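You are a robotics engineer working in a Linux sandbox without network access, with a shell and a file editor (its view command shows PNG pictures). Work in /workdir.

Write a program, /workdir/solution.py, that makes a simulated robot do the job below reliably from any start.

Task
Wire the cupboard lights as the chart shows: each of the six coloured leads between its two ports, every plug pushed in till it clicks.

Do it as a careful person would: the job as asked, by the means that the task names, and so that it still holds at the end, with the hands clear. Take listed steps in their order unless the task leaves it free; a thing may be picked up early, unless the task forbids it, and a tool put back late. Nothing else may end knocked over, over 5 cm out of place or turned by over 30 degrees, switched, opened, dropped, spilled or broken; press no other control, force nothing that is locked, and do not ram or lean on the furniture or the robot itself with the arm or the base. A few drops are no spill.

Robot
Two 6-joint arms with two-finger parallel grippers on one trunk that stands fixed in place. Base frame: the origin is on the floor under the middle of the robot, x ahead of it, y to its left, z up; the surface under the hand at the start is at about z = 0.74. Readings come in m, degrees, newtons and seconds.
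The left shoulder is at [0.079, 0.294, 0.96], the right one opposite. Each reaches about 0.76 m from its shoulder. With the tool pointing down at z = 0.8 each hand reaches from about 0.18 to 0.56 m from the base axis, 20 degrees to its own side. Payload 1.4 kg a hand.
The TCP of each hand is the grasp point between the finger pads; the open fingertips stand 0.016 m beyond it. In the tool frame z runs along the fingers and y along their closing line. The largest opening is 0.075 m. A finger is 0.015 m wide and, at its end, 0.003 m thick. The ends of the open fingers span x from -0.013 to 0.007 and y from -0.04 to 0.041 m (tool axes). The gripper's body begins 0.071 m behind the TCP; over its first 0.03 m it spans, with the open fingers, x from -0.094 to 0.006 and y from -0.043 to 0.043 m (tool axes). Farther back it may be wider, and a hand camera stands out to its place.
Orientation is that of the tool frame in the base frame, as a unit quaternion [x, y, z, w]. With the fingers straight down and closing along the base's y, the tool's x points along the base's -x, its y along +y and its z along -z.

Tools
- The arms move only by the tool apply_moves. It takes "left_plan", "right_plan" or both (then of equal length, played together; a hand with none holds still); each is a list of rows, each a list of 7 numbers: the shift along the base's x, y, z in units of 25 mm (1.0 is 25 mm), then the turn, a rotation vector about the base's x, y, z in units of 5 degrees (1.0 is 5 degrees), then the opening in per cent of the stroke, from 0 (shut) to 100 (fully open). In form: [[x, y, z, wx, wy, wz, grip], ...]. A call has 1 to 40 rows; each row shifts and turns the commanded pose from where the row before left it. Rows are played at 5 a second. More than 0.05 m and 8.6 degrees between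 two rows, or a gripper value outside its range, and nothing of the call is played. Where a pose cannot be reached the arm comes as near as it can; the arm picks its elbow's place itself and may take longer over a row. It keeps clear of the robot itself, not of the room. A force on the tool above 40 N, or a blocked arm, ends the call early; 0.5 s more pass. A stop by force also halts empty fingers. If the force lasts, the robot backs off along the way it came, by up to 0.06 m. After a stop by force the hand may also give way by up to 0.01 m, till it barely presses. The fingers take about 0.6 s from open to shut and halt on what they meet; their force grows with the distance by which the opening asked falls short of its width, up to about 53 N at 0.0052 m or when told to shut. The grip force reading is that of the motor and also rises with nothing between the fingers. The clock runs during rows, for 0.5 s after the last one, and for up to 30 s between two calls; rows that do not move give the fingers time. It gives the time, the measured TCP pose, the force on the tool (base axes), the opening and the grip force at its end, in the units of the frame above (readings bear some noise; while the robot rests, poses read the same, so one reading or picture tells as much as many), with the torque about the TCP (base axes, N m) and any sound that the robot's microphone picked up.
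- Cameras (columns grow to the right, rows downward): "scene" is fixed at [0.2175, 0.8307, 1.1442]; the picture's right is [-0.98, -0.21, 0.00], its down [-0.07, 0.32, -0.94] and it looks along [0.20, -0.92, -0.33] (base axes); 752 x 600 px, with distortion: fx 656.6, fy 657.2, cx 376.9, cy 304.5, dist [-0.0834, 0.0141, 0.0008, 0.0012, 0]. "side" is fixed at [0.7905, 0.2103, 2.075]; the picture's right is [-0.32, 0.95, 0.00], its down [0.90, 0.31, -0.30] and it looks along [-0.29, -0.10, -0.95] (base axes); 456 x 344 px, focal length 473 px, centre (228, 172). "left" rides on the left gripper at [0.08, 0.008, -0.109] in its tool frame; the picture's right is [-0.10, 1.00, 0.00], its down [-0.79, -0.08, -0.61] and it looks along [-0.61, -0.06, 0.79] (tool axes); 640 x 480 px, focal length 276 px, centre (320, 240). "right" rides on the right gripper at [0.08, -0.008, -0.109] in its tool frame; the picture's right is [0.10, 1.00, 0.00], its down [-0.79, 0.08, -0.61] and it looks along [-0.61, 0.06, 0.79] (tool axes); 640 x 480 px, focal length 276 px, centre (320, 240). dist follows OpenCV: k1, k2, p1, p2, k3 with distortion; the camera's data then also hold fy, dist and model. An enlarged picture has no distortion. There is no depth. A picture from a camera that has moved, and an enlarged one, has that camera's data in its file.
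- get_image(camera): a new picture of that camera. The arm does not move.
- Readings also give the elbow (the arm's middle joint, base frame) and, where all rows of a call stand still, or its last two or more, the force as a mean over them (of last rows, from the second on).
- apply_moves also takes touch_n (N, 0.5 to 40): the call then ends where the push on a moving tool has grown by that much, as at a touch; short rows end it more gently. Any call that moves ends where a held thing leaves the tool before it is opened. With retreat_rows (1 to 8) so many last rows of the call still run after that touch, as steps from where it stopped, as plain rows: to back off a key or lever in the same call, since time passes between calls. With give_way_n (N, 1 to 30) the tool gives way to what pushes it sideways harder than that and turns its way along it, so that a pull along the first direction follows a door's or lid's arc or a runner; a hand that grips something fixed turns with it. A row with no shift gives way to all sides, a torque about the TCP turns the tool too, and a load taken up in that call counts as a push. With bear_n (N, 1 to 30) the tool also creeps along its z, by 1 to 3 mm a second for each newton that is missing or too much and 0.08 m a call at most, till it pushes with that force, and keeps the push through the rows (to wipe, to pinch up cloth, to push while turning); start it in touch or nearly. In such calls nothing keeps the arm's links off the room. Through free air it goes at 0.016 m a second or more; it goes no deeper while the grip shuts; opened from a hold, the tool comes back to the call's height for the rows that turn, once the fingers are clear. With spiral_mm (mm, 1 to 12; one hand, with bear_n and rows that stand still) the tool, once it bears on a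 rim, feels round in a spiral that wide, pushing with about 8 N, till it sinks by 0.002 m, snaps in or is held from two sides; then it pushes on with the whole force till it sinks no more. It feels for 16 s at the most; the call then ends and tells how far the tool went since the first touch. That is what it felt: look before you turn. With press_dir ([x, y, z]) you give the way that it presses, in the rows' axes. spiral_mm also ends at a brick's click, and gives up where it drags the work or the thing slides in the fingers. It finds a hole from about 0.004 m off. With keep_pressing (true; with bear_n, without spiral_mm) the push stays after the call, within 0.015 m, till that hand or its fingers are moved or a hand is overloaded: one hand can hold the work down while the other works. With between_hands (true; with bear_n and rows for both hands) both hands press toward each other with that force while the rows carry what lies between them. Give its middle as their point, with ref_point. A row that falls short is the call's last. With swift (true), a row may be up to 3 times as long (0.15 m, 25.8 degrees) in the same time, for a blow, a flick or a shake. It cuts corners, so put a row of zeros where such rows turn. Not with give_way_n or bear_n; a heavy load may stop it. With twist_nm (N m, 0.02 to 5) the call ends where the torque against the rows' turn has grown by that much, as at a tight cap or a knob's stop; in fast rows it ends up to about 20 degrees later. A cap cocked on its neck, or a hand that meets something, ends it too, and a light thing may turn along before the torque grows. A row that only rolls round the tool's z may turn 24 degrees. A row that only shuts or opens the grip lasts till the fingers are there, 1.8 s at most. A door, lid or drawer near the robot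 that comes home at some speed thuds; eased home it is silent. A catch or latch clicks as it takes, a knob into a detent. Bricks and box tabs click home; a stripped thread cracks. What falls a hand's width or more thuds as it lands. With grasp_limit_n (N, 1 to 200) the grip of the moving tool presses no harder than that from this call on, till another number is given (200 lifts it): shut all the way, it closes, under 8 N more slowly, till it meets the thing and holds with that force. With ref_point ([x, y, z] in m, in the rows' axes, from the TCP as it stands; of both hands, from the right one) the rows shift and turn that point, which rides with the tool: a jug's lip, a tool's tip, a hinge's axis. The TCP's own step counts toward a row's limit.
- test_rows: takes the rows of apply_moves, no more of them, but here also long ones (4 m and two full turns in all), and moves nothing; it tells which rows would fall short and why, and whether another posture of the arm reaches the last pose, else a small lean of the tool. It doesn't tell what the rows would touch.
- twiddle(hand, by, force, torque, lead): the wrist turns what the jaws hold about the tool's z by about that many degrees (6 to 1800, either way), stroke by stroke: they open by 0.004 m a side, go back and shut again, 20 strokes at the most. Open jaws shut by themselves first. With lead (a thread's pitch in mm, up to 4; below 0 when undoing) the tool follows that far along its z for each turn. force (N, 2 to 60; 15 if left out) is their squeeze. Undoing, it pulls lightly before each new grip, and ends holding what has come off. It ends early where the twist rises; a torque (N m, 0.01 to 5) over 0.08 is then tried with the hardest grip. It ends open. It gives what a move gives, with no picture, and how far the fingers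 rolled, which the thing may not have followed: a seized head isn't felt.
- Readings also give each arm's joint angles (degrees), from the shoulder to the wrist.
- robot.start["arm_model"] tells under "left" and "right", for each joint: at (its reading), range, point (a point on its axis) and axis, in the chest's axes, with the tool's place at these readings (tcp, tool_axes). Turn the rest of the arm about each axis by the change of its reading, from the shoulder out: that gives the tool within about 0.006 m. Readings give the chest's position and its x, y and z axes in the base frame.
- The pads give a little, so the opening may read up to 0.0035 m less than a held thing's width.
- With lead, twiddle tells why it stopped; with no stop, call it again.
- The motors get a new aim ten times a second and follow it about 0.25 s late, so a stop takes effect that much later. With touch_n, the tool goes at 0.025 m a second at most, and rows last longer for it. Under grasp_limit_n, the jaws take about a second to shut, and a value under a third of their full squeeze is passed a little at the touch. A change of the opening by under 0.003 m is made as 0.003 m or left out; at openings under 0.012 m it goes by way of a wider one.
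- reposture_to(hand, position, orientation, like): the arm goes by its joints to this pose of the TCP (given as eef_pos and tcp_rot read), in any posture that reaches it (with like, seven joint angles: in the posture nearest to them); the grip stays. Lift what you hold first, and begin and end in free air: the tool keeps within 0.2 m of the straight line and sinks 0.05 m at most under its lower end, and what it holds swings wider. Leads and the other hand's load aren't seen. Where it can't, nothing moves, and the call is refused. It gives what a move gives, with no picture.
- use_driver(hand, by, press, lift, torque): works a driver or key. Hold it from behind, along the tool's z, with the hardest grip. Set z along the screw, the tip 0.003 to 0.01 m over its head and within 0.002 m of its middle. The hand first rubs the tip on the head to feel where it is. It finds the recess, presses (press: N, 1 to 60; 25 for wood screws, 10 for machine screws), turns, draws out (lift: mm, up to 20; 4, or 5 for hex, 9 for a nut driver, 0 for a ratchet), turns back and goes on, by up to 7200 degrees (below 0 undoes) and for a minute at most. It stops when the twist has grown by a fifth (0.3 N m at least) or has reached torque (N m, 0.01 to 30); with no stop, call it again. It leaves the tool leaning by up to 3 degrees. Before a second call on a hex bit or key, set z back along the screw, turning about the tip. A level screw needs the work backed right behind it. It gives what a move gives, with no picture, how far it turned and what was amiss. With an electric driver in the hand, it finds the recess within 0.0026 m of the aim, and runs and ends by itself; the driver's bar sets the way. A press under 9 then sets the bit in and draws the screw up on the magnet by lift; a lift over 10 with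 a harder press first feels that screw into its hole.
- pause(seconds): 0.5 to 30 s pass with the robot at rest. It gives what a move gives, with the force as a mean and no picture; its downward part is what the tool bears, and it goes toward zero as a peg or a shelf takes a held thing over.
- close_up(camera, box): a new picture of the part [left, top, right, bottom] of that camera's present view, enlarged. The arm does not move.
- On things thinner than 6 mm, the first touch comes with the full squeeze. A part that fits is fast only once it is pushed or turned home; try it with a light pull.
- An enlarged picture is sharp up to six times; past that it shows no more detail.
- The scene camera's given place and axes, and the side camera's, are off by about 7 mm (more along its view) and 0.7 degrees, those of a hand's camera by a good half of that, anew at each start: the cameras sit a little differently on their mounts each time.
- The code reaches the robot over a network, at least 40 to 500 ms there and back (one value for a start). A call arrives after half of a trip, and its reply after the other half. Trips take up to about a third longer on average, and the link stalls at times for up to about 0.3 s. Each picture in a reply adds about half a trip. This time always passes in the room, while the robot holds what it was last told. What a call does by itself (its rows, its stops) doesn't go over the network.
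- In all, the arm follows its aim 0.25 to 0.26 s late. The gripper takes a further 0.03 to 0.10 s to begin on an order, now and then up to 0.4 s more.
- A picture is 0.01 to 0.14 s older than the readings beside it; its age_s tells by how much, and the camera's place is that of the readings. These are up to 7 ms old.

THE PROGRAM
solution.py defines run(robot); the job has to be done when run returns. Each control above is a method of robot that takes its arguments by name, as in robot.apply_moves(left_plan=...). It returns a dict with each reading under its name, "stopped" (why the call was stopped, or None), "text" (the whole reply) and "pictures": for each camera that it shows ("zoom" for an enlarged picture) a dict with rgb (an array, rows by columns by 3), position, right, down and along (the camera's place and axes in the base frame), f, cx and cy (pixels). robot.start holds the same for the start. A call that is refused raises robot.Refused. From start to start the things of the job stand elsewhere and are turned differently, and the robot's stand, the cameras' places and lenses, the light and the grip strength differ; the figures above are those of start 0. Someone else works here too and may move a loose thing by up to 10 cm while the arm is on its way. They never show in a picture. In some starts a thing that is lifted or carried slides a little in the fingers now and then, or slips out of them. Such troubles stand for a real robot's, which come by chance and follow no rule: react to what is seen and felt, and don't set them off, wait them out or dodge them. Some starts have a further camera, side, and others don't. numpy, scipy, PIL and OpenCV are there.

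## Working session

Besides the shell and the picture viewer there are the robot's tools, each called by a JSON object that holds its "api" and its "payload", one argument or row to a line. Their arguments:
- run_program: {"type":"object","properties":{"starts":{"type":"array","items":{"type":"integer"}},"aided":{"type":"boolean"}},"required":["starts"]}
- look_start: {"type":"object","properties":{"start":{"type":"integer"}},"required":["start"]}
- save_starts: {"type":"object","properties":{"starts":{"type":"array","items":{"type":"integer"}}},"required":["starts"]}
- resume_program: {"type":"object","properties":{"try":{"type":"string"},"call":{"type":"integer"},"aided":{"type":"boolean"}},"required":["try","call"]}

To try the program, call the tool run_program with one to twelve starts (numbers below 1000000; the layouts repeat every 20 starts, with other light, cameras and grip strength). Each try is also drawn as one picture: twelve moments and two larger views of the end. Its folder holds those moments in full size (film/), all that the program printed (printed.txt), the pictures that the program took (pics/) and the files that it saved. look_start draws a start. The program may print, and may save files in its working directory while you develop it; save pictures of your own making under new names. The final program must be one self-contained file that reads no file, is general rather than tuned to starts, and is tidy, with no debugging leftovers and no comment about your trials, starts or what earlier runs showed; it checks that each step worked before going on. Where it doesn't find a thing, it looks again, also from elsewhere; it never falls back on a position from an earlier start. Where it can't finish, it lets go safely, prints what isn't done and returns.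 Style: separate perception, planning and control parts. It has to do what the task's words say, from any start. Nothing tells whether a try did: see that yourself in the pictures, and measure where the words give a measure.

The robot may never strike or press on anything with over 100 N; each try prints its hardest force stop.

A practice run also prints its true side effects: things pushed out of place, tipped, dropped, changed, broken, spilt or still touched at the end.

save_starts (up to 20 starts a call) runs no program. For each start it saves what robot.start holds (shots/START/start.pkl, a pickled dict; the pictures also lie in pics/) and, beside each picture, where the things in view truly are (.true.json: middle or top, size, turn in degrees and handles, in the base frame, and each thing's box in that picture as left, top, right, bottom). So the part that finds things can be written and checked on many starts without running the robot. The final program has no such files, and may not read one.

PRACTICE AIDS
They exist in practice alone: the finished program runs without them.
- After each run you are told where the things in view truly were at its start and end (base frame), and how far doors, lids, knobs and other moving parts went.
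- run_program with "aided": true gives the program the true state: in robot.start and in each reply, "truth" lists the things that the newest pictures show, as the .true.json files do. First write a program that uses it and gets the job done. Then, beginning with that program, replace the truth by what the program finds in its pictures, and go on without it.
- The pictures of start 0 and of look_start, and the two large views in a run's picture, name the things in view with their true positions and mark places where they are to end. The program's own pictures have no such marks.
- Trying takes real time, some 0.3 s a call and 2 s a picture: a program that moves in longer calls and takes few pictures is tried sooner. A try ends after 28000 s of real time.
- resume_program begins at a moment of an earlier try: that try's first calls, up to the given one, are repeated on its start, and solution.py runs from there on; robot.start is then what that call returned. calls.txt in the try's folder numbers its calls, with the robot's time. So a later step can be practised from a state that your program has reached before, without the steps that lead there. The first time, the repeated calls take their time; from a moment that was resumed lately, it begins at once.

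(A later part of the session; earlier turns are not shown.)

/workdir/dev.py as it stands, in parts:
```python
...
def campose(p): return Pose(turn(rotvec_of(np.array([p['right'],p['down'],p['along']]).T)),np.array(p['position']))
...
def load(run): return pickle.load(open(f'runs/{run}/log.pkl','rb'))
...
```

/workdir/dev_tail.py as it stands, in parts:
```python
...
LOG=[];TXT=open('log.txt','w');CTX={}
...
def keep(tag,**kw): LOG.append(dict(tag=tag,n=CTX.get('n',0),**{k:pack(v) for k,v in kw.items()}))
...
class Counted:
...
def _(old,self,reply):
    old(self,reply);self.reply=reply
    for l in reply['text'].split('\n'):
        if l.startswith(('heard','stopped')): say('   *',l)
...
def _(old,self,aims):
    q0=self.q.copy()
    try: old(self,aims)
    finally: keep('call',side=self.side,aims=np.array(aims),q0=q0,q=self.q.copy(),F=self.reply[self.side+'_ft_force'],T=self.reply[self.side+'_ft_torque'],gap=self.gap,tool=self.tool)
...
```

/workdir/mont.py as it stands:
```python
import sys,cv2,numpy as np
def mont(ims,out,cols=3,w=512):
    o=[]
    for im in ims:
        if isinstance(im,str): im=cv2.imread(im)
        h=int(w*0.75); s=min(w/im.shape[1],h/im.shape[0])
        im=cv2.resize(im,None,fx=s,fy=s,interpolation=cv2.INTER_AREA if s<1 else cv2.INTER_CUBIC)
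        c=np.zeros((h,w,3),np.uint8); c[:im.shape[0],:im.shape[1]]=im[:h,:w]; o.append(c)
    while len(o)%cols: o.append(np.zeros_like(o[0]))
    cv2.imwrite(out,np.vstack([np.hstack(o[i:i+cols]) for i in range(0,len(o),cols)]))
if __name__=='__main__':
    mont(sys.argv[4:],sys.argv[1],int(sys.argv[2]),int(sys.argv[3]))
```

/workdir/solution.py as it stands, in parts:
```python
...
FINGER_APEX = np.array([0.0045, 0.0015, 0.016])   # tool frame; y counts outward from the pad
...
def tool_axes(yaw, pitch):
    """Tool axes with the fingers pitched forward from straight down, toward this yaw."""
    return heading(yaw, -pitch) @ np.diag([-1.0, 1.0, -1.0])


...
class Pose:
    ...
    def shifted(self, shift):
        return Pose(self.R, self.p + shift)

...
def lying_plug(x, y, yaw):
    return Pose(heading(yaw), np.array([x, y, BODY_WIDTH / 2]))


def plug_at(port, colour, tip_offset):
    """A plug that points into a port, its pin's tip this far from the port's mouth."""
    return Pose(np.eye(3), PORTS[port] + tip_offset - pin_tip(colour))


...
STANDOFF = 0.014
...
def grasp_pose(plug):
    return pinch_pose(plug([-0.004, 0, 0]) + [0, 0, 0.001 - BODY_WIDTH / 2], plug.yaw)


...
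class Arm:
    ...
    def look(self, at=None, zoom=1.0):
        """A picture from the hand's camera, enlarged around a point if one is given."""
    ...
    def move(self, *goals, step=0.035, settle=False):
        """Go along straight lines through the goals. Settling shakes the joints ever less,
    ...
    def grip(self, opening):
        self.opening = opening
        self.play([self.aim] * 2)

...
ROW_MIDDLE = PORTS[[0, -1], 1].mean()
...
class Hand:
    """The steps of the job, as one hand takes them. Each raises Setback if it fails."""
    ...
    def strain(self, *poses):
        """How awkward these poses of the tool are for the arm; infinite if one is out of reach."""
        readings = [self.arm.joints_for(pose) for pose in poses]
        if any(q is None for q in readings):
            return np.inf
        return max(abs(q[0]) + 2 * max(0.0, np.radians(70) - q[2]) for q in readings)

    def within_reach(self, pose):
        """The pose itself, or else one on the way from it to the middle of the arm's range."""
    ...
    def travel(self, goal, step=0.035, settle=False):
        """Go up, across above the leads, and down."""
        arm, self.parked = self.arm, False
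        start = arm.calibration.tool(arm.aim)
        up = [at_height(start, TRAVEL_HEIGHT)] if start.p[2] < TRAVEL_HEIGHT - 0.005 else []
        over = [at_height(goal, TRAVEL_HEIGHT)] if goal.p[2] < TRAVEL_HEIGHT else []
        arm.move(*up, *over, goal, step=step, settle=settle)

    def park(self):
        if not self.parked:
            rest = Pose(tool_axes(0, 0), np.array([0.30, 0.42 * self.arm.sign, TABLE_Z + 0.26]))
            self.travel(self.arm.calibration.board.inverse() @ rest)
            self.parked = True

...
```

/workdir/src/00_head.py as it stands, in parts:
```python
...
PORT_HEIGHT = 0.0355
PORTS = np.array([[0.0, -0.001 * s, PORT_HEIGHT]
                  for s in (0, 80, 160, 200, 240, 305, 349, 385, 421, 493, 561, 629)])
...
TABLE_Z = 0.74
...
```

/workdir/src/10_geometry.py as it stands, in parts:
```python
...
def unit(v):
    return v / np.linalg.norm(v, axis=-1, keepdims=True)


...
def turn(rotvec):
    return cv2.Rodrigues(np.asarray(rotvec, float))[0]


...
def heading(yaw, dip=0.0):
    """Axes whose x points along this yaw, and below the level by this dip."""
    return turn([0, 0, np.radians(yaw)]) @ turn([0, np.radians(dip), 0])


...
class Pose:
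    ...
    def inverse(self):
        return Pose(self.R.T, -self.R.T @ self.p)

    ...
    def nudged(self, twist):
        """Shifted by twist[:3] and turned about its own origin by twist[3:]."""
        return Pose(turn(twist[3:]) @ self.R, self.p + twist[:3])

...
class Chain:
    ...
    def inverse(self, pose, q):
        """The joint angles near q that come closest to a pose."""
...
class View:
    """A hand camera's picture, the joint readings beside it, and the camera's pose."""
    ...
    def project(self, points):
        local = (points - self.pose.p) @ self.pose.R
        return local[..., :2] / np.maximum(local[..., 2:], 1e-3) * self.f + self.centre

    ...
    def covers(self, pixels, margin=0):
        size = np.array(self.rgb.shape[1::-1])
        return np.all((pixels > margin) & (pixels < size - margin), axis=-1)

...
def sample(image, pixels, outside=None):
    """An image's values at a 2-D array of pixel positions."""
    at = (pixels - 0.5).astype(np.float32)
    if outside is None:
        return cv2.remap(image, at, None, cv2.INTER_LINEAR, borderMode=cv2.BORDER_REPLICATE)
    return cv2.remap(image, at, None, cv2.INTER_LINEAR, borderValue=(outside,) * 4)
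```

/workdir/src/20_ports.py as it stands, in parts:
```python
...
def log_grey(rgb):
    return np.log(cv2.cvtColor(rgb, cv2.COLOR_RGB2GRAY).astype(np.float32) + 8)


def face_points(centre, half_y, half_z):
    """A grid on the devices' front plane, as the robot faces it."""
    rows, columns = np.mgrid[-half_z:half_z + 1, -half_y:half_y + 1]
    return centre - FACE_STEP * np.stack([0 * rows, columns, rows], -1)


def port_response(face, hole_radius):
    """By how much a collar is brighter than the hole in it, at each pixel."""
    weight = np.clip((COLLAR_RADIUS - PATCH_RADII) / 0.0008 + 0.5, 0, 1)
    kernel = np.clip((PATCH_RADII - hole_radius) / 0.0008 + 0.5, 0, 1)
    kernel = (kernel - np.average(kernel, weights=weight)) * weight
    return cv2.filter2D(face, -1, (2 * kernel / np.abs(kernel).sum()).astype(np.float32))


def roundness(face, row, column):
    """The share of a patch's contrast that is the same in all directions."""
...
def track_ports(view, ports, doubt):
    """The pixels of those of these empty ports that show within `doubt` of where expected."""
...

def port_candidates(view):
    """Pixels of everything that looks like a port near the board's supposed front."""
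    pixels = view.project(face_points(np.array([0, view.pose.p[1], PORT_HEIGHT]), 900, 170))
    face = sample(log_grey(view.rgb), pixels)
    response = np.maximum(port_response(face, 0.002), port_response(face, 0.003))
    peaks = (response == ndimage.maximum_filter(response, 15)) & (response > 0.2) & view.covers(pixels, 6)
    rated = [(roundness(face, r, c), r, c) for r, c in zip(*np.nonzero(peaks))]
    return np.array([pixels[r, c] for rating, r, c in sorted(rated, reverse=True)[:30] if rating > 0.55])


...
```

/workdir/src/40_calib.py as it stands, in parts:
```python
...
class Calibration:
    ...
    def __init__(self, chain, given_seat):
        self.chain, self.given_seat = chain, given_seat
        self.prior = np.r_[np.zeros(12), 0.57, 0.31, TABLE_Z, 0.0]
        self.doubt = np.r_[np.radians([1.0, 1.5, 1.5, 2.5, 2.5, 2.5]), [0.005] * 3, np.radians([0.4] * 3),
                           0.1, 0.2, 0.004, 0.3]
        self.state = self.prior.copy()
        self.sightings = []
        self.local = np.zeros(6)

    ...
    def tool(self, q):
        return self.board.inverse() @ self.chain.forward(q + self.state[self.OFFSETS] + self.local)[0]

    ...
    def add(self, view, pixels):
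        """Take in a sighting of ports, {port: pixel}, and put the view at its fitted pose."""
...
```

View /workdir/v/m.png

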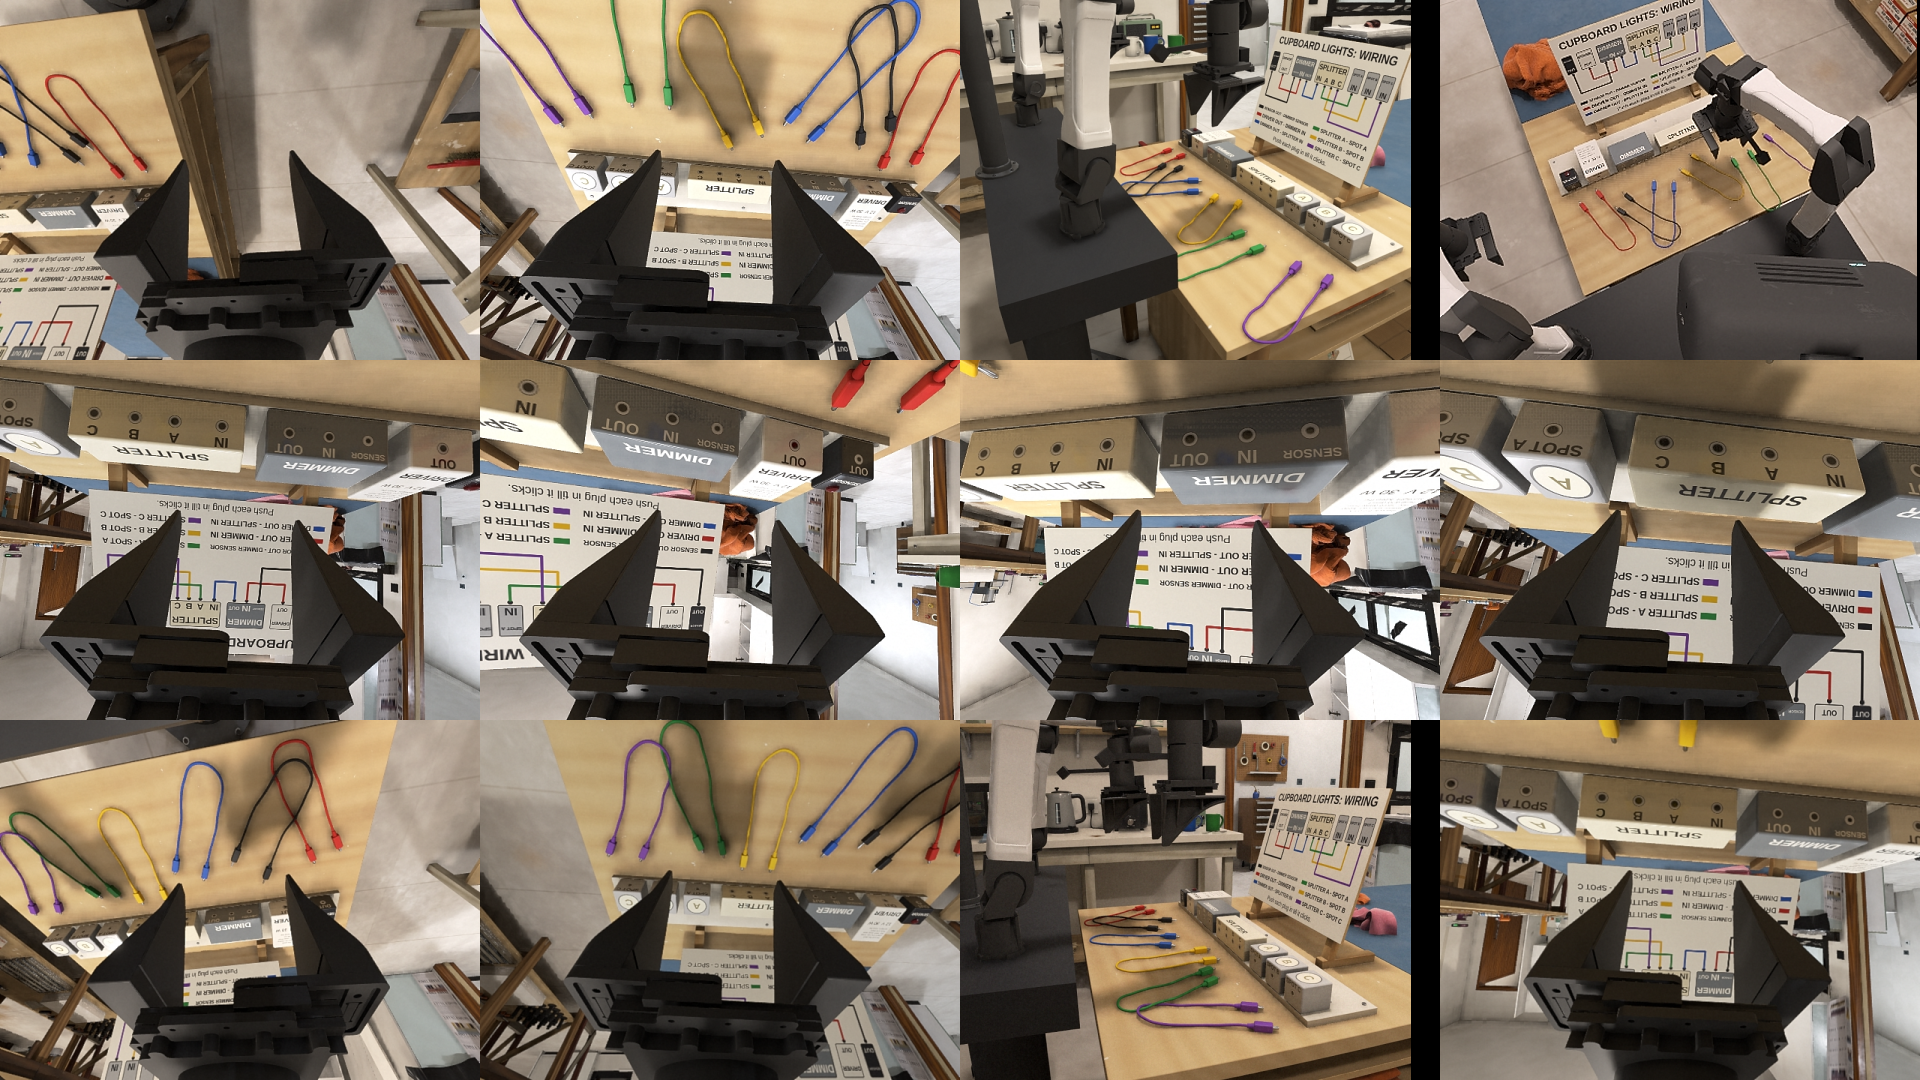

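```bash
cd /workdir; ls shots | tr '\n' ' '; ls shots/5 shots/5/pics; python - <<'E'
import json,glob
for s in range(20):
    d={}
    for f in glob.glob(f'shots/{s}/pics/*.true.json')+glob.glob(f'shots/{s}/*.true.json'):
        j=json.load(open(f))
        for t in (j if isinstance(j,list) else j.get('things',j)):
            d[t['name']]=t
    if s==5:
        for k,v in d.items(): print(k,{a:b for a,b in v.items() if a not in('name','box')})
E
```

```text
0 1 10 11 12 13 14 15 16 17 18 19 2 3 4 5 6 7 8 9 shots/5:
pics
start.pkl

shots/5/pics:
000_left.json
000_left.png
000_left.true.json
000_right.json
000_right.png
000_right.true.json
000_scene.json
000_scene.png
000_scene.true.json
000_side.json
000_side.png
000_side.true.json
red lead {'centre': [0.332, 0.122, 0.743], 'corners': [[0.408, 0.176, 0.746], [0.261, 0.125, 0.742], [0.268, 0.084, 0.742], [0.425, 0.118, 0.746]], 'top_z': 0.747}
red plug {'centre': [0.446, 0.124, 0.746], 'size': [0.013, 0.013, 0.048], 'yaw': -74.0, 'tilt': 90, 'foot_top_z': [0.74, 0.753]}
black lead {'centre': [0.292, 0.007, 0.745], 'corners': [[0.35, 0.072, 0.746], [0.224, -0.017, 0.746], [0.247, -0.05, 0.747], [0.381, 0.038, 0.747]], 'top_z': 0.747}
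black plug {'centre': [0.403, 0.049, 0.747], 'size': [0.013, 0.013, 0.052], 'yaw': -63.0, 'tilt': 89, 'foot_top_z': [0.74, 0.753]}
blue lead {'centre': [0.288, -0.015, 0.744], 'corners': [[0.239, 0.033, 0.746], [0.217, -0.009, 0.742], [0.353, -0.08, 0.746], [0.382, -0.026, 0.746]], 'top_z': 0.747}
blue plug {'centre': [0.372, -0.089, 0.746], 'size': [0.013, 0.013, 0.048], 'yaw': -114.0, 'tilt': 90, 'foot_top_z': [0.74, 0.753]}
yellow lead {'centre': [0.325, -0.227, 0.743], 'corners': [[0.382, -0.154, 0.746], [0.256, -0.245, 0.742], [0.286, -0.28, 0.742], [0.415, -0.204, 0.746]], 'top_z': 0.747}
yellow plug {'centre': [0.433, -0.192, 0.746], 'size': [0.013, 0.013, 0.048], 'yaw': -57.0, 'tilt': 90, 'foot_top_z': [0.74, 0.753]}
green lead {'centre': [0.256, -0.33, 0.743], 'corners': [[0.343, -0.297, 0.746], [0.189, -0.312, 0.742], [0.189, -0.356, 0.742], [0.345, -0.357, 0.746]], 'top_z': 0.747}
green plug {'centre': [0.367, -0.356, 0.746], 'size': [0.013, 0.013, 0.048], 'yaw': -88.0, 'tilt': 90, 'foot_top_z': [0.74, 0.753]}
purple lead {'centre': [0.306, -0.503, 0.743], 'corners': [[0.376, -0.442, 0.746], [0.234, -0.508, 0.742], [0.253, -0.546, 0.742], [0.399, -0.497, 0.746]], 'top_z': 0.747}
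```

```bash
cd /workdir; cat ba.py | head -70; cat tail_exp.py | head -40; python - <<'E'
import pickle
s=pickle.load(open('shots/5/start.pkl','rb'))
print(s['arm_model']['left']); print(s.keys())
E
```

```text
import pickle,cv2,numpy as np,sys
from scipy.spatial.transform import Rotation as Rot
from scipy.optimize import least_squares
import scipy.sparse as sp
np.set_printoptions(precision=4,suppress=True,linewidth=200)
run=sys.argv[1]
L=pickle.load(open(f'runs/{run}/log.pkl','rb'))
P=[l['pic'] for l in L]; n=len(P)
def camR(p):
    R=np.array([p['right'],p['down'],p['along']]).T
    u,s,vt=np.linalg.svd(R); return u@vt
R0=np.array([camR(p) for p in P]); C0=np.array([p['position'] for p in P])
f=P[0]['f']
sift=cv2.SIFT_create(3000,contrastThreshold=0.02)
K=[];D=[]
for p in P:
    g=cv2.cvtColor(p['rgb'],cv2.COLOR_RGB2GRAY); g=cv2.resize(g,None,fx=2,fy=2,interpolation=cv2.INTER_CUBIC)
    m=np.full((480,640),255,np.uint8)
    cv2.fillPoly(m,[np.array([[320,190],[235,320],[185,350],[185,480],[490,480],[490,340],[420,320]])],0)
    k,d=sift.detectAndCompute(g,cv2.resize(m,None,fx=2,fy=2))
    K.append((np.array([a.pt for a in k])-0.25+0.5)/2); D.append(np.sqrt(d/d.sum(1,keepdims=True)))
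par={}
def find(a):
    while par.setdefault(a,a)!=a: a=par[a]
    return a
bf=cv2.BFMatcher()
Km=np.array([[f,0,320],[0,f,240],[0,0,1]])
for i in range(n):
    for j in range(i+1,n):
        m=[a for a,b in bf.knnMatch(D[i],D[j],k=2) if a.distance<0.7*b.distance]
        if len(m)<25: continue
        a=K[i][[x.queryIdx for x in m]];b=K[j][[x.trainIdx for x in m]]
        E,inl=cv2.findEssentialMat(a,b,Km,cv2.RANSAC,0.999,0.7)
        if inl.sum()<20: continue
        for x,ok in zip(m,inl.ravel()):
            if ok: par[find((i,x.queryIdx))]=find((j,x.trainIdx))
tr={}
for a in list(par): tr.setdefault(find(a),[]).append(a)
tr=[t for t in tr.values() if len(t)>=4 and len({i for i,_ in t})==len(t)]
def ray(R,uv): d=R@np.array([(uv[0]-320)/f,(uv[1]-240)/f,1]); return d/np.linalg.norm(d)
def tri(t,R,C):
    A=np.zeros((3,3));b=np.zeros(3)
    for i,k in t:
        d=ray(R[i],K[i][k]);M=np.eye(3)-np.outer(d,d);A+=M;b+=M@C[i]
    return np.linalg.solve(A,b)
X=np.array([tri(t,R0,C0) for t in tr])
ok=(X[:,0]>0.3)&(X[:,0]<1.2)&(abs(X[:,1])<0.8)&(X[:,2]>0.6)&(X[:,2]<1.2)
tr=[t for t,o in zip(tr,ok) if o];X=X[ok];print(len(tr))
ci=np.array([i for t in tr for i,k in t]);pi=np.array([j for j,t in enumerate(tr) for _ in t]);uv=np.array([K[i][k] for t in tr for i,k in t])
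R=R0.copy();C=C0.copy()
def skew(v):
    S=np.zeros(v.shape[:-1]+(3,3));S[...,0,1]=-v[...,2];S[...,0,2]=v[...,1];S[...,1,2]=-v[...,0];return S-np.swapaxes(S,-1,-2)
import scipy.sparse.linalg as sl
for it in range(60):
    d=X[pi]-C[ci];q=np.einsum('nji,nj->ni',R[ci],d);r=q[:,:2]/q[:,2:]*f+[320,240]-uv
    sc=max(0.4,20*0.85**it);w=1/np.sqrt(1+(r**2).sum(1)/sc**2)/0.3
    Jq=np.zeros((len(q),2,3));Jq[:,0,0]=Jq[:,1,1]=f/q[:,2];Jq[:,:,2]=-f*q[:,:2]/q[:,2:]**2
    JX=Jq@np.swapaxes(R[ci],1,2)*w[:,None,None];Jw=JX@skew(d)
    rows=np.repeat(np.arange(2*len(q)),9);cols=np.concatenate([6*ci[:,None]+np.arange(6),6*n+3*pi[:,None]+np.arange(3)],1);cols=np.repeat(cols,2,0).ravel()
    J=sp.csr_matrix((np.concatenate([Jw,-JX,JX],2).ravel(),(rows,cols)),shape=(2*len(q),6*n+3*len(X)))
    pw=np.r_[np.tile([1/0.1]*3+[1/0.01]*3,n),np.zeros(3*len(X))]**2
    e0=np.r_[np.c_[Rot.from_matrix(R@np.swapaxes(R0,1,2)).as_rotvec(),C-C0].ravel(),np.zeros(3*len(X))]
    dx=-sl.spsolve((J.T@J+sp.diags(pw+100)).tocsc(),J.T@(r*w[:,None]).ravel()+pw*e0)
    dc=dx[:6*n].reshape(n,6);R=Rot.from_rotvec(dc[:,:3]).as_matrix()@R;C=C+dc[:,3:];X=X+dx[6*n:].reshape(-1,3)
print('median res',np.median(np.linalg.norm(r,axis=1)),np.bincount(ci))
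for i in range(n): print(i,L[i]['side'],Rot.from_matrix(R[i]@R0[i].T).as_rotvec(degrees=True).round(2),((C[i]-C0[i])*1e3).round(1))
pickle.dump((R,C,X),open(f'runs/{run}/ba.pkl','wb'))
K=np.array([80,80,80,12.5,12.5,12.5])
DB=np.radians([0.17,0.75,0.5,0.45,0.3,0.3])
def servo(arm,g,n=2):
    cal=arm.calibration
    for k in range(n):
        q=cal.joints(g,arm.q);e=q-arm.q;a=q+np.sign(e)*DB*np.clip(np.abs(e)/np.radians(.1),0,1)
        arm.play([(arm.aim+a)/2,a,a])
def main(robot):
    L,R=Arm(robot,'left'),Arm(robot,'right')
    R.move(Pose(tool_axes(0,0),np.array([-.28,-.6,.25])))
    survey(L);arm=L;cal=arm.calibration
    for colour,idx,port,pitch in (('black',0,0,35),('blue',1,5,35),('red',1,3,35)):
        arm.opening=0
        arm.move(Pose(tool_axes(0,0),np.array([-.18,-.17,.2])));v=arm.look()
        hid=hand_mask(v,arm.tool,0,0.003);tc=table_colour(v,hid);m=TableMap(v,hid,tc)
        pl=sorted([a for a in m.plugs(colour) if abs(a[1].yaw)<60][:2],key=lambda a:-a[1].p[1])[idx][1]
        def grasp(pl): 
            Rt=tool_axes(pl.yaw,pitch);return Pose(Rt,pl([-0.004,0,0])*[1,1,0]+[0,0,0.001]-Rt@[0.002,0,0.016])
        arm.opening=0.034
        g=grasp(pl);arm.move(g.shifted([0,0,.06]),g.shifted([0,0,.022]),settle=True)
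        v=arm.look();px=track_ports(v,range(12),0.005)
        if px: cal.add(v,px)
        v=arm.look(pl.p,4);p2,sup=fit_plug(v,colour_shares(v.rgb,tc)[colour],pl,np.array([.004,.004,1e-4,.01,.01,.2]));print(colour,'plug',p2.p,p2.yaw,sup,(p2.p-pl.p)*1e3)
        keep('hover',v=v,plug=p2,colour=colour,tool=arm.tool,tc=tc)
        g=grasp(p2);arm.move(g.shifted([0,0,.005]),step=0.005);servo(arm,g)
        arm.grip(0,2);held=arm.tool.inverse()@p2;print('gap',arm.gap,'held',held.p*1e3)
        held=Pose(tool_axes(0,pitch).T,held.p*[1,0,1])
        def refit(tag):
            nonlocal held
            v=arm.look((arm.tool@held).p,4);pr=arm.tool@held
            p,sup=fit_plug(v,colour_shares(v.rgb,tc)[colour],pr,np.array([.002,.001,.001,.02,.06,.03]),reaches=(.002,.0015,.001,.001))
            keep(tag,v=v,plug=p,prior=pr,colour=colour,tool=arm.tool,tc=tc);t=pr.twist_to(p);print(tag,'refit',(t[:3]*1e3).round(1),np.degrees(t[3:]).round(1),round(sup,2),'tip',((p(pin_tip(colour))-PORTS[port])*1e3).round(1))
            return arm.tool.inverse()@p
        def ports():
            v=arm.look();px=track_ports(v,range(12),0.005);t0=arm.tool
            if len(px)>2: cal.add(v,px)
            print('ports',list(px),(t0.twist_to(arm.tool)[:3]*1e3).round(1));keep('wide',v=v,px=px)
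        def show(tag):
            p=arm.tool@held;print(tag,'tip',((p(pin_tip(colour))-PORTS[port])*1e3).round(1),np.degrees(rotvec_of(p.R)).round(1),'lag',np.degrees(arm.q-arm.aim).round(1),'F',arm.reply[arm.side+'_ft_force'],arm.reply['stopped'] or '',extra(arm))
        refit('shut')
{'at': [-20.51, 6.08, 0.0, 96.99, 77.28, 90.45, -20.35], 'range': [[-148.0, 173.0], [-88.0, 118.0], [0.0, 0.0], [2.0, 175.0], [-88.0, 88.0], [2.0, 178.0], [-118.0, 118.0]], 'point': [[0.06, 0.3, -0.0409], [0.0787, 0.307, 0.0], [0.0787, 0.307, 0.0], [0.1049, 0.3168, 0.2625], [0.3411, 0.4051, 0.2656], [0.3777, 0.4188, 0.1913], [0.3404, 0.4052, 0.1563]], 'axis': [[0.0, 0.0, -1.0], [-0.3503, 0.9366, 0.0], [0.0, 0.0, 0.0], [-0.3503, 0.9366, 0.0], [-0.3503, 0.9366, 0.0], [0.9366, 0.3503, -0.0062], [0.0085, -0.0052, 1.0]], 'slides': [False, False, False, False, False, False, False], 'tcp': [0.2953, 0.4057, 0.0256], 'tool_axes': [[-1.0, -0.0028, 0.0085], [-0.0027, 1.0, 0.0052], [-0.0085, 0.0052, -1.0]]}
dict_keys(['stopped', 'text', 'time', 'left_eef_pos', 'left_tcp_rot', 'left_ft_force', 'left_ft_torque', 'left_finger_gap', 'left_grasp_force', 'left_joint angles', 'left_elbow', 'right_eef_pos', 'right_tcp_rot', 'right_ft_force', 'right_ft_torque', 'right_finger_gap', 'right_grasp_force', 'right_joint angles', 'right_elbow', 'chest position', 'chest axes', 'pictures', 'arm_model'])
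```

```bash
cd /workdir; python - <<'E'
import re
s=open('src/20_ports.py').read()
a=s.index('def port_candidates');
s=s[:a]+'''def port_candidates(view, depth):
    """Pixels of everything that looks like a port, if the board's front is at about this x."""
    pixels = view.project(face_points(np.array([depth, view.pose.p[1], PORT_HEIGHT]), 900, 170))
    face = sample(log_grey(view.rgb), pixels)
    response = np.maximum(port_response(face, 0.002), port_response(face, 0.003))
    peaks = (response == ndimage.maximum_filter(response, 15)) & (response > 0.2) & view.covers(pixels, 6)
    rated = [(roundness(face, r, c), r, c) for r, c in zip(*np.nonzero(peaks))]
    return np.array([pixels[r, c] for rating, r, c in sorted(rated, reverse=True)[:30] if rating > 0.55])


def match_row(view, depth):
    """The candidates that best fit the spacing of the row of ports: a score and {port: pixel}."""
    pixels = port_candidates(view, depth)
    best_score, best = 0.0, {}
    if len(pixels) < 5:
        return best_score, best
    rays, along = unit(view.rays(pixels)), -PORTS[:, 1]
    rows = set()
    for a, b in itertools.combinations(rays, 2):
        row = np.abs(rays @ unit(np.cross(a, b))) < 2.0 / view.f
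        if row.sum() >= 5:
            rows.add(tuple(np.flatnonzero(row)))
    for row, yaw in itertools.product(map(np.array, rows), np.arange(-30, 30.1, 1.0)):
        local = rays[row] @ heading(yaw)
        spread = -local[:, 1] / local[:, 0]
        i, j = np.nonzero(spread[None] > spread[:, None] + 0.25)
        k, m = np.triu_indices(len(along), 2)
        distance = (along[m] - along[k])[None] / (spread[j] - spread[i])[:, None]
        offset = along[k][None] - distance * spread[i][:, None]
        sensible = np.abs(distance + view.pose.p[0] - depth) < 0.07
        if not sensible.any():
            continue
        placed = distance[sensible][:, None] * spread + offset[sensible][:, None]
        misses = np.abs(placed[:, :, None] - along)
        scores = np.exp(-(misses.min(1) / 0.002) ** 2).sum(1)
        if scores.max() > best_score:
            best_score, miss = scores.max(), misses[scores.argmax()]
            best = {port: pixels[row[miss[:, port].argmin()]]
                    for port in range(len(along)) if miss[:, port].min() < 0.003}
    return best_score, best


def identify_ports(view):
    """Pick the row of ports out of a picture, knowing its place only roughly."""
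    score, ports = max((match_row(view, depth) for depth in (-0.06, 0.0, 0.06)), key=lambda match: match[0])
    return ports if score > 6.2 else {}
'''
open('src/20_ports.py','w').write(s)
s=open('src/40_calib.py').read()
s=s.replace("0.57, 0.31, TABLE_Z","0.53, 0.29, TABLE_Z")
open('src/40_calib.py','w').write(s)
E
cat > t_id.py <<'E'
from dev import *
B=Pose(np.eye(3),np.array([0.53,0.29,0.74]))
for run in sys.argv[1:]:
    for f in sorted(glob.glob(f'runs/{run}/pics/0[0-2]*_[lr]*.json'))[:9]:
        j=json.load(open(f));rgb=cv2.imread(f[:-4]+'png')[...,::-1].copy()
        v=View(rgb,j['f'],np.array([j['cx'],j['cy']],float),None,B.inverse()@campose(j));t=time.time()
        print(f,v.pose.p.round(2),[(round(s,1),list(p)) for s,p in (match_row(v,d) for d in(-.06,0,.06))],round(time.time()-t,1))
E
python t_id.py 011_start5 011_start6
```

```text
runs/011_start5/pics/000_left.json [-0.31  0.12  0.36] [(0.0, []), (0.0, []), (0.0, [])] 0.3
runs/011_start5/pics/000_right.json [-0.28 -0.52  0.36] [(np.float64(8.5), [1, 2, 3, 5, 6, 7, 8, 10, 11]), (0.0, []), (0.0, [])] 1.0
runs/011_start5/pics/003_right.json [-0.23 -0.41  0.16] [(np.float64(8.9), [1, 2, 3, 4, 5, 6, 7, 8, 9]), (0.0, []), (0.0, [])] 0.3
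runs/011_start5/pics/006_right.json [-0.22 -0.31  0.15] [(np.float64(5.9), [0, 1, 2, 3, 4, 5]), (0.0, []), (0.0, [])] 0.3
runs/011_start5/pics/008_right.json [-0.17 -0.32  0.13] [(np.float64(6.7), [2, 3, 4, 5, 6, 7, 8]), (0.0, []), (0.0, [])] 0.3
runs/011_start5/pics/010_right.json [-0.15 -0.52  0.15] [(np.float64(4.9), [5, 6, 7, 8, 9]), (0.0, []), (0.0, [])] 0.2
runs/011_start5/pics/013_right.json [-0.15 -0.49  0.24] [(np.float64(7.1), [1, 2, 3, 4, 5, 6, 7, 8]), (0.0, []), (0.0, [])] 0.3
runs/011_start5/pics/015_right.json [-0.25 -0.52  0.16] [(np.float64(9.2), [1, 2, 3, 4, 5, 6, 7, 8, 9, 10]), (np.float64(6.9), [2, 3, 4, 5, 6, 7, 8]), (0.0, [])] 0.3
runs/011_start5/pics/017_right.json [-0.23 -0.45  0.15] [(np.float64(8.0), [2, 3, 4, 5, 6, 7, 8, 9]), (0.0, []), (0.0, [])] 0.3
runs/011_start6/pics/000_left.json [-0.35 -0.2   0.38] [(np.float64(6.7), [0, 1, 2, 3, 4, 8, 9]), (np.float64(4.9), [1, 2, 3, 4, 8]), (0.0, [])] 0.2
runs/011_start6/pics/000_right.json [-0.29 -0.53  0.38] [(np.float64(7.0), [2, 3, 4, 6, 7, 8, 9, 11]), (0.0, []), (0.0, [])] 0.2
runs/011_start6/pics/004_right.json [-0.23 -0.4   0.16] [(np.float64(9.0), [2, 3, 4, 5, 6, 7, 8, 9, 10]), (np.float64(8.9), [2, 3, 4, 5, 6, 7, 8, 9, 10]), (np.float64(4.7), [0, 5, 6, 7, 8])] 0.4
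runs/011_start6/pics/006_right.json [-0.22 -0.31  0.15] [(np.float64(7.9), [0, 1, 2, 3, 4, 5, 6, 7]), (np.float64(7.9), [0, 1, 2, 3, 4, 5, 6, 7]), (0.0, [])] 0.3
runs/011_start6/pics/008_right.json [-0.17 -0.32  0.14] [(np.float64(7.8), [2, 3, 4, 5, 6, 7, 8, 9]), (np.float64(5.9), [2, 3, 6, 7, 8, 9]), (0.0, [])] 0.3
runs/011_start6/pics/011_right.json [-0.15 -0.52  0.15] [(np.float64(5.8), [5, 6, 7, 8, 9, 10]), (0.0, []), (0.0, [])] 0.3
runs/011_start6/pics/013_right.json [-0.15 -0.49  0.25] [(np.float64(6.5), [3, 4, 5, 6, 7, 8, 9]), (0.0, []), (0.0, [])] 0.2
runs/011_start6/pics/015_right.json [-0.25 -0.52  0.16] [(np.float64(10.5), [1, 2, 3, 4, 5, 6, 7, 8, 9, 10, 11]), (np.float64(8.7), [3, 4, 5, 6, 7, 8, 9, 10, 11]), (0.0, [])] 0.3
runs/011_start6/pics/018_right.json [-0.31 -0.52  0.15] [(np.float64(9.9), [2, 3, 4, 5, 6, 7, 8, 9, 10, 11]), (np.float64(9.9), [2, 3, 4, 5, 6, 7, 8, 9, 10, 11]), (np.float64(4.9), [2, 3, 4, 7, 11])] 0.4
```

```bash
cd /workdir; cat > t_id2.py <<'E'
from dev import *
from scipy.optimize import least_squares
B=Pose(np.eye(3),np.array([0.53,0.29,0.74]))
for s in range(20):
    st=pickle.load(open(f'shots/{s}/start.pkl','rb'));out=[]
    for side in('left','right'):
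        j=st['pictures'][side]
        v=View(np.ascontiguousarray(j['rgb']),j['f'],np.array([j['cx'],j['cy']],float),None,B.inverse()@campose(j))
        sc,px=max((match_row(v,d) for d in(-.12,-.06,0,.06)),key=lambda m:m[0])
        if sc>5.5:
            P=PORTS[list(px)];U=np.array(list(px.values()))
            def res(x):
                v2=View(None,v.f,v.centre,None,v.pose.nudged(np.r_[0,0,0,x[4:7]]))
                return np.r_[(v2.project(Pose(turn([0,0,x[3]]),x[:3])(P))-U).ravel()/.3,x[2]/.005,x[4:7]/.04]
            x=least_squares(res,np.zeros(7)).x;out.append((side,round(sc,1),(x[:2]+B.p[:2]).round(3),np.degrees(x[3]).round(1)))
    T=[t for f in glob.glob(f'shots/{s}/pics/*.true.json') for t in (lambda j:j if isinstance(j,list) else j['things'])(json.load(open(f)))]
    P=np.unique([t['centre'] for t in T if 'plug' in t['name']],axis=0)
    print(s,'plug x',P[:,0].min(),P[:,0].max(),'y',P[:,1].min(),P[:,1].max(),len(P),'f',round(st['pictures']['left']['f']),round(st['pictures']['right']['f']),out)
E
python t_id2.py
```

```text
0 plug x 0.349 0.473 y -0.172 0.331 10 f 276 276 [('left', np.float64(8.5), array([0.546, 0.337]), np.float64(0.4)), ('right', np.float64(5.9), array([0.533, 0.346]), np.float64(2.7))]
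1 plug x 0.411 0.483 y -0.173 0.384 10 f 276 276 [('right', np.float64(5.9), array([0.52 , 0.358]), np.float64(3.3))]
2 plug x 0.334 0.426 y -0.224 0.319 10 f 276 276 [('left', np.float64(6.7), array([0.476, 0.294]), np.float64(2.5)), ('right', np.float64(7.0), array([0.483, 0.287]), np.float64(-0.0))]
3 plug x 0.383 0.462 y -0.283 0.25 10 f 276 276 [('right', np.float64(8.6), array([0.562, 0.222]), np.float64(-2.2))]
4 plug x 0.365 0.443 y -0.299 0.28 10 f 276 276 [('left', np.float64(7.8), array([0.481, 0.246]), np.float64(-0.8)), ('right', np.float64(7.3), array([0.48 , 0.242]), np.float64(0.7))]
5 plug x 0.365 0.446 y -0.356 0.182 10 f 276 276 [('right', np.float64(8.5), array([0.479, 0.179]), np.float64(-0.8))]
6 plug x 0.366 0.432 y -0.26 0.258 10 f 276 276 [('left', np.float64(6.7), array([0.483, 0.245]), np.float64(3.3)), ('right', np.float64(7.0), array([0.489, 0.239]), np.float64(0.5))]
7 plug x 0.333 0.435 y -0.228 0.294 10 f 276 276 [('left', np.float64(6.8), array([0.479, 0.287]), np.float64(2.8)), ('right', np.float64(9.4), array([0.484, 0.287]), np.float64(1.3))]
8 plug x 0.345 0.447 y -0.215 0.269 10 f 276 276 [('right', np.float64(7.8), array([0.445, 0.247]), np.float64(4.9))]
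9 plug x 0.387 0.474 y -0.31 0.22 10 f 276 276 []
10 plug x 0.319 0.434 y -0.179 0.351 10 f 276 276 [('left', np.float64(6.3), array([0.486, 0.342]), np.float64(1.7)), ('right', np.float64(5.5), array([0.505, 0.328]), np.float64(-2.2))]
11 plug x 0.38 0.445 y -0.212 0.37 10 f 276 276 [('left', np.float64(6.9), array([0.49 , 0.333]), np.float64(-1.9)), ('right', np.float64(7.0), array([0.472, 0.35 ]), np.float64(3.0))]
12 plug x 0.345 0.488 y -0.216 0.299 10 f 276 276 [('right', np.float64(6.0), array([0.486, 0.302]), np.float64(6.0))]
13 plug x 0.395 0.456 y -0.222 0.296 10 f 276 276 [('right', np.float64(8.3), array([0.533, 0.28 ]), np.float64(0.2))]
14 plug x 0.358 0.427 y -0.152 0.428 10 f 276 276 [('left', np.float64(8.6), array([0.486, 0.389]), np.float64(1.3)), ('right', np.float64(7.5), array([0.498, 0.366]), np.float64(-1.7))]
15 plug x 0.357 0.435 y -0.24 0.327 10 f 276 276 [('left', np.float64(8.0), array([0.484, 0.286]), np.float64(1.1)), ('right', np.float64(8.0), array([0.5  , 0.284]), np.float64(-1.0))]
16 plug x 0.408 0.472 y -0.313 0.241 10 f 276 276 [('right', np.float64(7.8), array([0.552, 0.225]), np.float64(-1.7))]
17 plug x 0.417 0.481 y -0.3 0.226 10 f 276 276 [('right', np.float64(6.8), array([0.536, 0.232]), np.float64(-0.8))]
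18 plug x 0.365 0.491 y -0.306 0.166 10 f 276 276 [('right', np.float64(6.9), array([0.523, 0.235]), np.float64(1.8))]
19 plug x 0.353 0.496 y -0.224 0.327 10 f 276 276 [('right', np.float64(5.9), array([0.573, 0.259]), np.float64(-4.6))]
```

```bash
cd /workdir; sed -i 's/(-0.06, 0.0, 0.06))/(-0.05, 0.0, 0.05))/' src/20_ports.py; sed -i 's/0.53, 0.29, TABLE_Z/0.52, 0.29, TABLE_Z/' src/40_calib.py
cat > tail_exp.py <<'E'

def main(robot):
    hands=[Hand(robot,s) for s in('left','right')]
    rng=np.random.default_rng(1)
    for hand in hands[::-1]:
        other=hands[hand is hands[0]];other.park()
        arm=hand.arm;cal=arm.calibration;S=arm.sign
        if other.arm.calibration.sightings: cal.state[12:]=cal.prior[12:]=other.arm.calibration.state[12:];cal.prior[14]=TABLE_Z
        def shot(tag,**kw):
            cal.local[:]=0;v=arm.look()
            px=track_ports(v,range(12),0.012) if len(cal.sightings)>0 else {}
            if len(px)<4 and len(cal.sightings)<3: px=identify_ports(v)
            keep('shot',kind=tag,v=v,side=arm.side,px=px,gap=arm.gap,aim=arm.aim.copy(),**kw)
            if len(px)>2: cal.add(v,px)
            return v
        def go(x,y,z,yaw,pitch,**kw): hand.travel(hand.within_reach(Pose(tool_axes(yaw,pitch),np.array([x,y,z]))),**kw)
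        for x,y,z,yaw,pitch in ((-.17,.1,.13,0,40),)+Hand.SURVEY:
            go(x,ROW_MIDDLE+S*y,z,S*yaw,pitch);shot('survey')
        # fingers against the table
        go(-.2,ROW_MIDDLE+S*.25,.12,0,0)
        for gap in(.075,.06,.045,.03,.015,0):
            arm.grip(gap);v=arm.look();z=arm.look(arm.tool(FINGER_APEX),2.0 if gap>.04 else 4.0);keep('fing',v=v,z=z,side=arm.side,gap=arm.gap,tool=arm.tool)
        arm.grip(.012)
        first=True
        for port in ((0,1,2,3,4,5,6,7,8) if S>0 else (11,10,9,8,7,6,5,4,3)):
            g=grasp_pose(plug_at(port,'red',[-STANDOFF,0,-.002]))
            if hand.strain(g)>1.2: continue
            if first: hand.travel(g.shifted([-.03,0,.015]));first=False
            else: arm.move(g.shifted([-.03,0,.015]))
            arm.move(g,step=.01,settle=True);shot('front',port=port)
            z=arm.look(PORTS[port],2.0);keep('shot',kind='frontzoom',v=z,side=arm.side,px=track_ports(z,range(12),.005),gap=arm.gap,aim=arm.aim.copy(),port=port)
        arm.grip(.034)
        for k in range(14):
            pl=lying_plug(rng.uniform(-.2,-.06),ROW_MIDDLE+S*rng.uniform(-.1,.35),rng.uniform(-50,50))
            g=grasp_pose(pl).shifted([0,0,.035])
            if hand.strain(g)>1.2: continue
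            hand.travel(g);shot('hover')
        keep('cal',side=arm.side,state=cal.state.copy(),seat=cal.given_seat,start={k:robot.start[k] for k in('arm_model','chest position')})
def run(robot):
    try: main(Counted(robot))
    finally: pickle.dump(LOG,open('log.pkl','wb'))
E
cat src/[0-9]*.py dev_tail.py tail_exp.py > solution.py; python -m py_compile solution.py
```

```text
(no output)
```

{"api": "run_program", "payload": {
  "starts": [0,5,6]
}}

```text
start 0: the program ran to its end; ended at 258 s after 188 calls; force stops 0; side effects: none; picture: runs/012_start0/film.png
truly, at the start (base frame, m): red lead middle [0.323, 0.278, 0.743]; red plug middle [0.424, 0.331, 0.746], turned -77.0 degrees; red plug middle [0.437, 0.273, 0.746], turned -77.0 degrees; black lead middle [0.36, 0.193, 0.744]; black plug middle [0.471, 0.224, 0.746], turned -88.0 degrees; black plug middle [0.473, 0.164, 0.747], turned -93.0 degrees; blue lead middle [0.35, 0.129, 0.744]; blue plug middle [0.46, 0.086, 0.746], turned -121.0 degrees; blue plug middle [0.42, 0.047, 0.746], turned -123.0 degrees; yellow lead middle [0.328, -0.052, 0.743]; yellow plug middle [0.437, -0.021, 0.746], turned -89.0 degrees; yellow plug middle [0.438, -0.081, 0.746], turned -89.0 degrees; green lead middle [0.263, -0.192, 0.744]; green plug middle [0.349, -0.117, 0.746], turned -64.0 degrees; green plug middle [0.375, -0.172, 0.747], turned -66.0 degrees; purple lead middle [0.298, -0.241, 0.743]
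truly, at the end (base frame, m): red lead middle [0.323, 0.278, 0.743]; red plug middle [0.424, 0.331, 0.746], turned -77.0 degrees; red plug middle [0.437, 0.273, 0.746], turned -77.0 degrees; black lead middle [0.36, 0.193, 0.744]; black plug middle [0.471, 0.224, 0.746], turned -88.0 degrees; black plug middle [0.473, 0.164, 0.747], turned -93.0 degrees; blue lead middle [0.35, 0.129, 0.744]; blue plug middle [0.46, 0.086, 0.746], turned -121.0 degrees; blue plug middle [0.42, 0.047, 0.746], turned -123.0 degrees; yellow lead middle [0.328, -0.052, 0.743]; yellow plug middle [0.437, -0.021, 0.746], turned -89.0 degrees; yellow plug middle [0.438, -0.081, 0.746], turned -89.0 degrees; green lead middle [0.263, -0.192, 0.744]; green plug middle [0.349, -0.117, 0.746], turned -64.0 degrees; green plug middle [0.375, -0.172, 0.747], turned -66.0 degrees; purple lead middle [0.298, -0.241, 0.743]

start 5: the program ran to its end; ended at 220 s after 174 calls; force stops 0; side effects: none; picture: runs/012_start5/film.png
truly, at the start (base frame, m): red lead middle [0.332, 0.122, 0.743]; red plug middle [0.429, 0.182, 0.746], turned -74.0 degrees; red plug middle [0.446, 0.124, 0.746], turned -74.0 degrees; black lead middle [0.292, 0.007, 0.745]; black plug middle [0.37, 0.086, 0.746], turned -57.0 degrees; black plug middle [0.403, 0.049, 0.747], turned -63.0 degrees; blue lead middle [0.288, -0.015, 0.744]; blue plug middle [0.401, -0.036, 0.746], turned -115.0 degrees; blue plug middle [0.372, -0.089, 0.746], turned -114.0 degrees; yellow lead middle [0.325, -0.227, 0.743]; yellow plug middle [0.401, -0.142, 0.746], turned -57.0 degrees; yellow plug middle [0.433, -0.192, 0.746], turned -57.0 degrees; green lead middle [0.256, -0.33, 0.743]; green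 plug middle [0.365, -0.296, 0.746], turned -88.0 degrees; green plug middle [0.367, -0.356, 0.746], turned -88.0 degrees; purple lead middle [0.306, -0.503, 0.743]
truly, at the end (base frame, m): red lead middle [0.332, 0.122, 0.743]; red plug middle [0.429, 0.182, 0.746], turned -74.0 degrees; red plug middle [0.446, 0.124, 0.746], turned -74.0 degrees; black lead middle [0.292, 0.007, 0.745]; black plug middle [0.37, 0.086, 0.746], turned -57.0 degrees; black plug middle [0.403, 0.049, 0.747], turned -63.0 degrees; blue lead middle [0.288, -0.015, 0.744]; blue plug middle [0.401, -0.036, 0.746], turned -115.0 degrees; blue plug middle [0.372, -0.089, 0.746], turned -114.0 degrees; yellow lead middle [0.325, -0.227, 0.743]; yellow plug middle [0.401, -0.142, 0.746], turned -57.0 degrees; yellow plug middle [0.433, -0.192, 0.746], turned -57.0 degrees; green lead middle [0.256, -0.33, 0.743]; green plug middle [0.365, -0.296, 0.746], turned -88.0 degrees; green plug middle [0.367, -0.356, 0.746], turned -88.0 degrees; purple lead middle [0.306, -0.503, 0.743]

start 6: the program ran to its end; ended at 238 s after 182 calls; force stops 0; side effects: none; picture: runs/012_start6/film.png
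truly, at the start (base frame, m): red lead middle [0.275, 0.192, 0.743]; red plug middle [0.366, 0.258, 0.746], turned -66.0 degrees; red plug middle [0.386, 0.211, 0.746], turned -68.0 degrees; black lead middle [0.295, 0.15, 0.746]; black plug middle [0.417, 0.123, 0.746], turned -113.0 degrees; black plug middle [0.366, 0.065, 0.746], turned -119.0 degrees; blue lead middle [0.279, 0.016, 0.743]; blue plug middle [0.392, -0.002, 0.746], turned -115.0 degrees; blue plug middle [0.366, -0.057, 0.746], turned -115.0 degrees; yellow lead middle [0.322, -0.137, 0.743]; yellow plug middle [0.432, -0.108, 0.746], turned -91.0 degrees; yellow plug middle [0.431, -0.168, 0.746], turned -90.0 degrees; green lead middle [0.301, -0.273, 0.744]; green plug middle [0.408, -0.215, 0.746], turned -73.0 degrees; green plug middle [0.401, -0.26, 0.747], turned -63.0 degrees; purple lead middle [0.326, -0.354, 0.744]
truly, at the end (base frame, m): red lead middle [0.275, 0.192, 0.743]; red plug middle [0.366, 0.258, 0.746], turned -66.0 degrees; red plug middle [0.386, 0.211, 0.746], turned -68.0 degrees; black lead middle [0.295, 0.15, 0.746]; black plug middle [0.417, 0.123, 0.746], turned -113.0 degrees; black plug middle [0.366, 0.065, 0.746], turned -119.0 degrees; blue lead middle [0.279, 0.016, 0.743]; blue plug middle [0.392, -0.002, 0.746], turned -115.0 degrees; blue plug middle [0.366, -0.057, 0.746], turned -115.0 degrees; yellow lead middle [0.322, -0.137, 0.743]; yellow plug middle [0.432, -0.108, 0.746], turned -91.0 degrees; yellow plug middle [0.431, -0.168, 0.746], turned -90.0 degrees; green lead middle [0.301, -0.273, 0.744]; green plug middle [0.408, -0.215, 0.746], turned -73.0 degrees; green plug middle [0.401, -0.26, 0.747], turned -63.0 degrees; purple lead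 middle [0.326, -0.354, 0.744]
```

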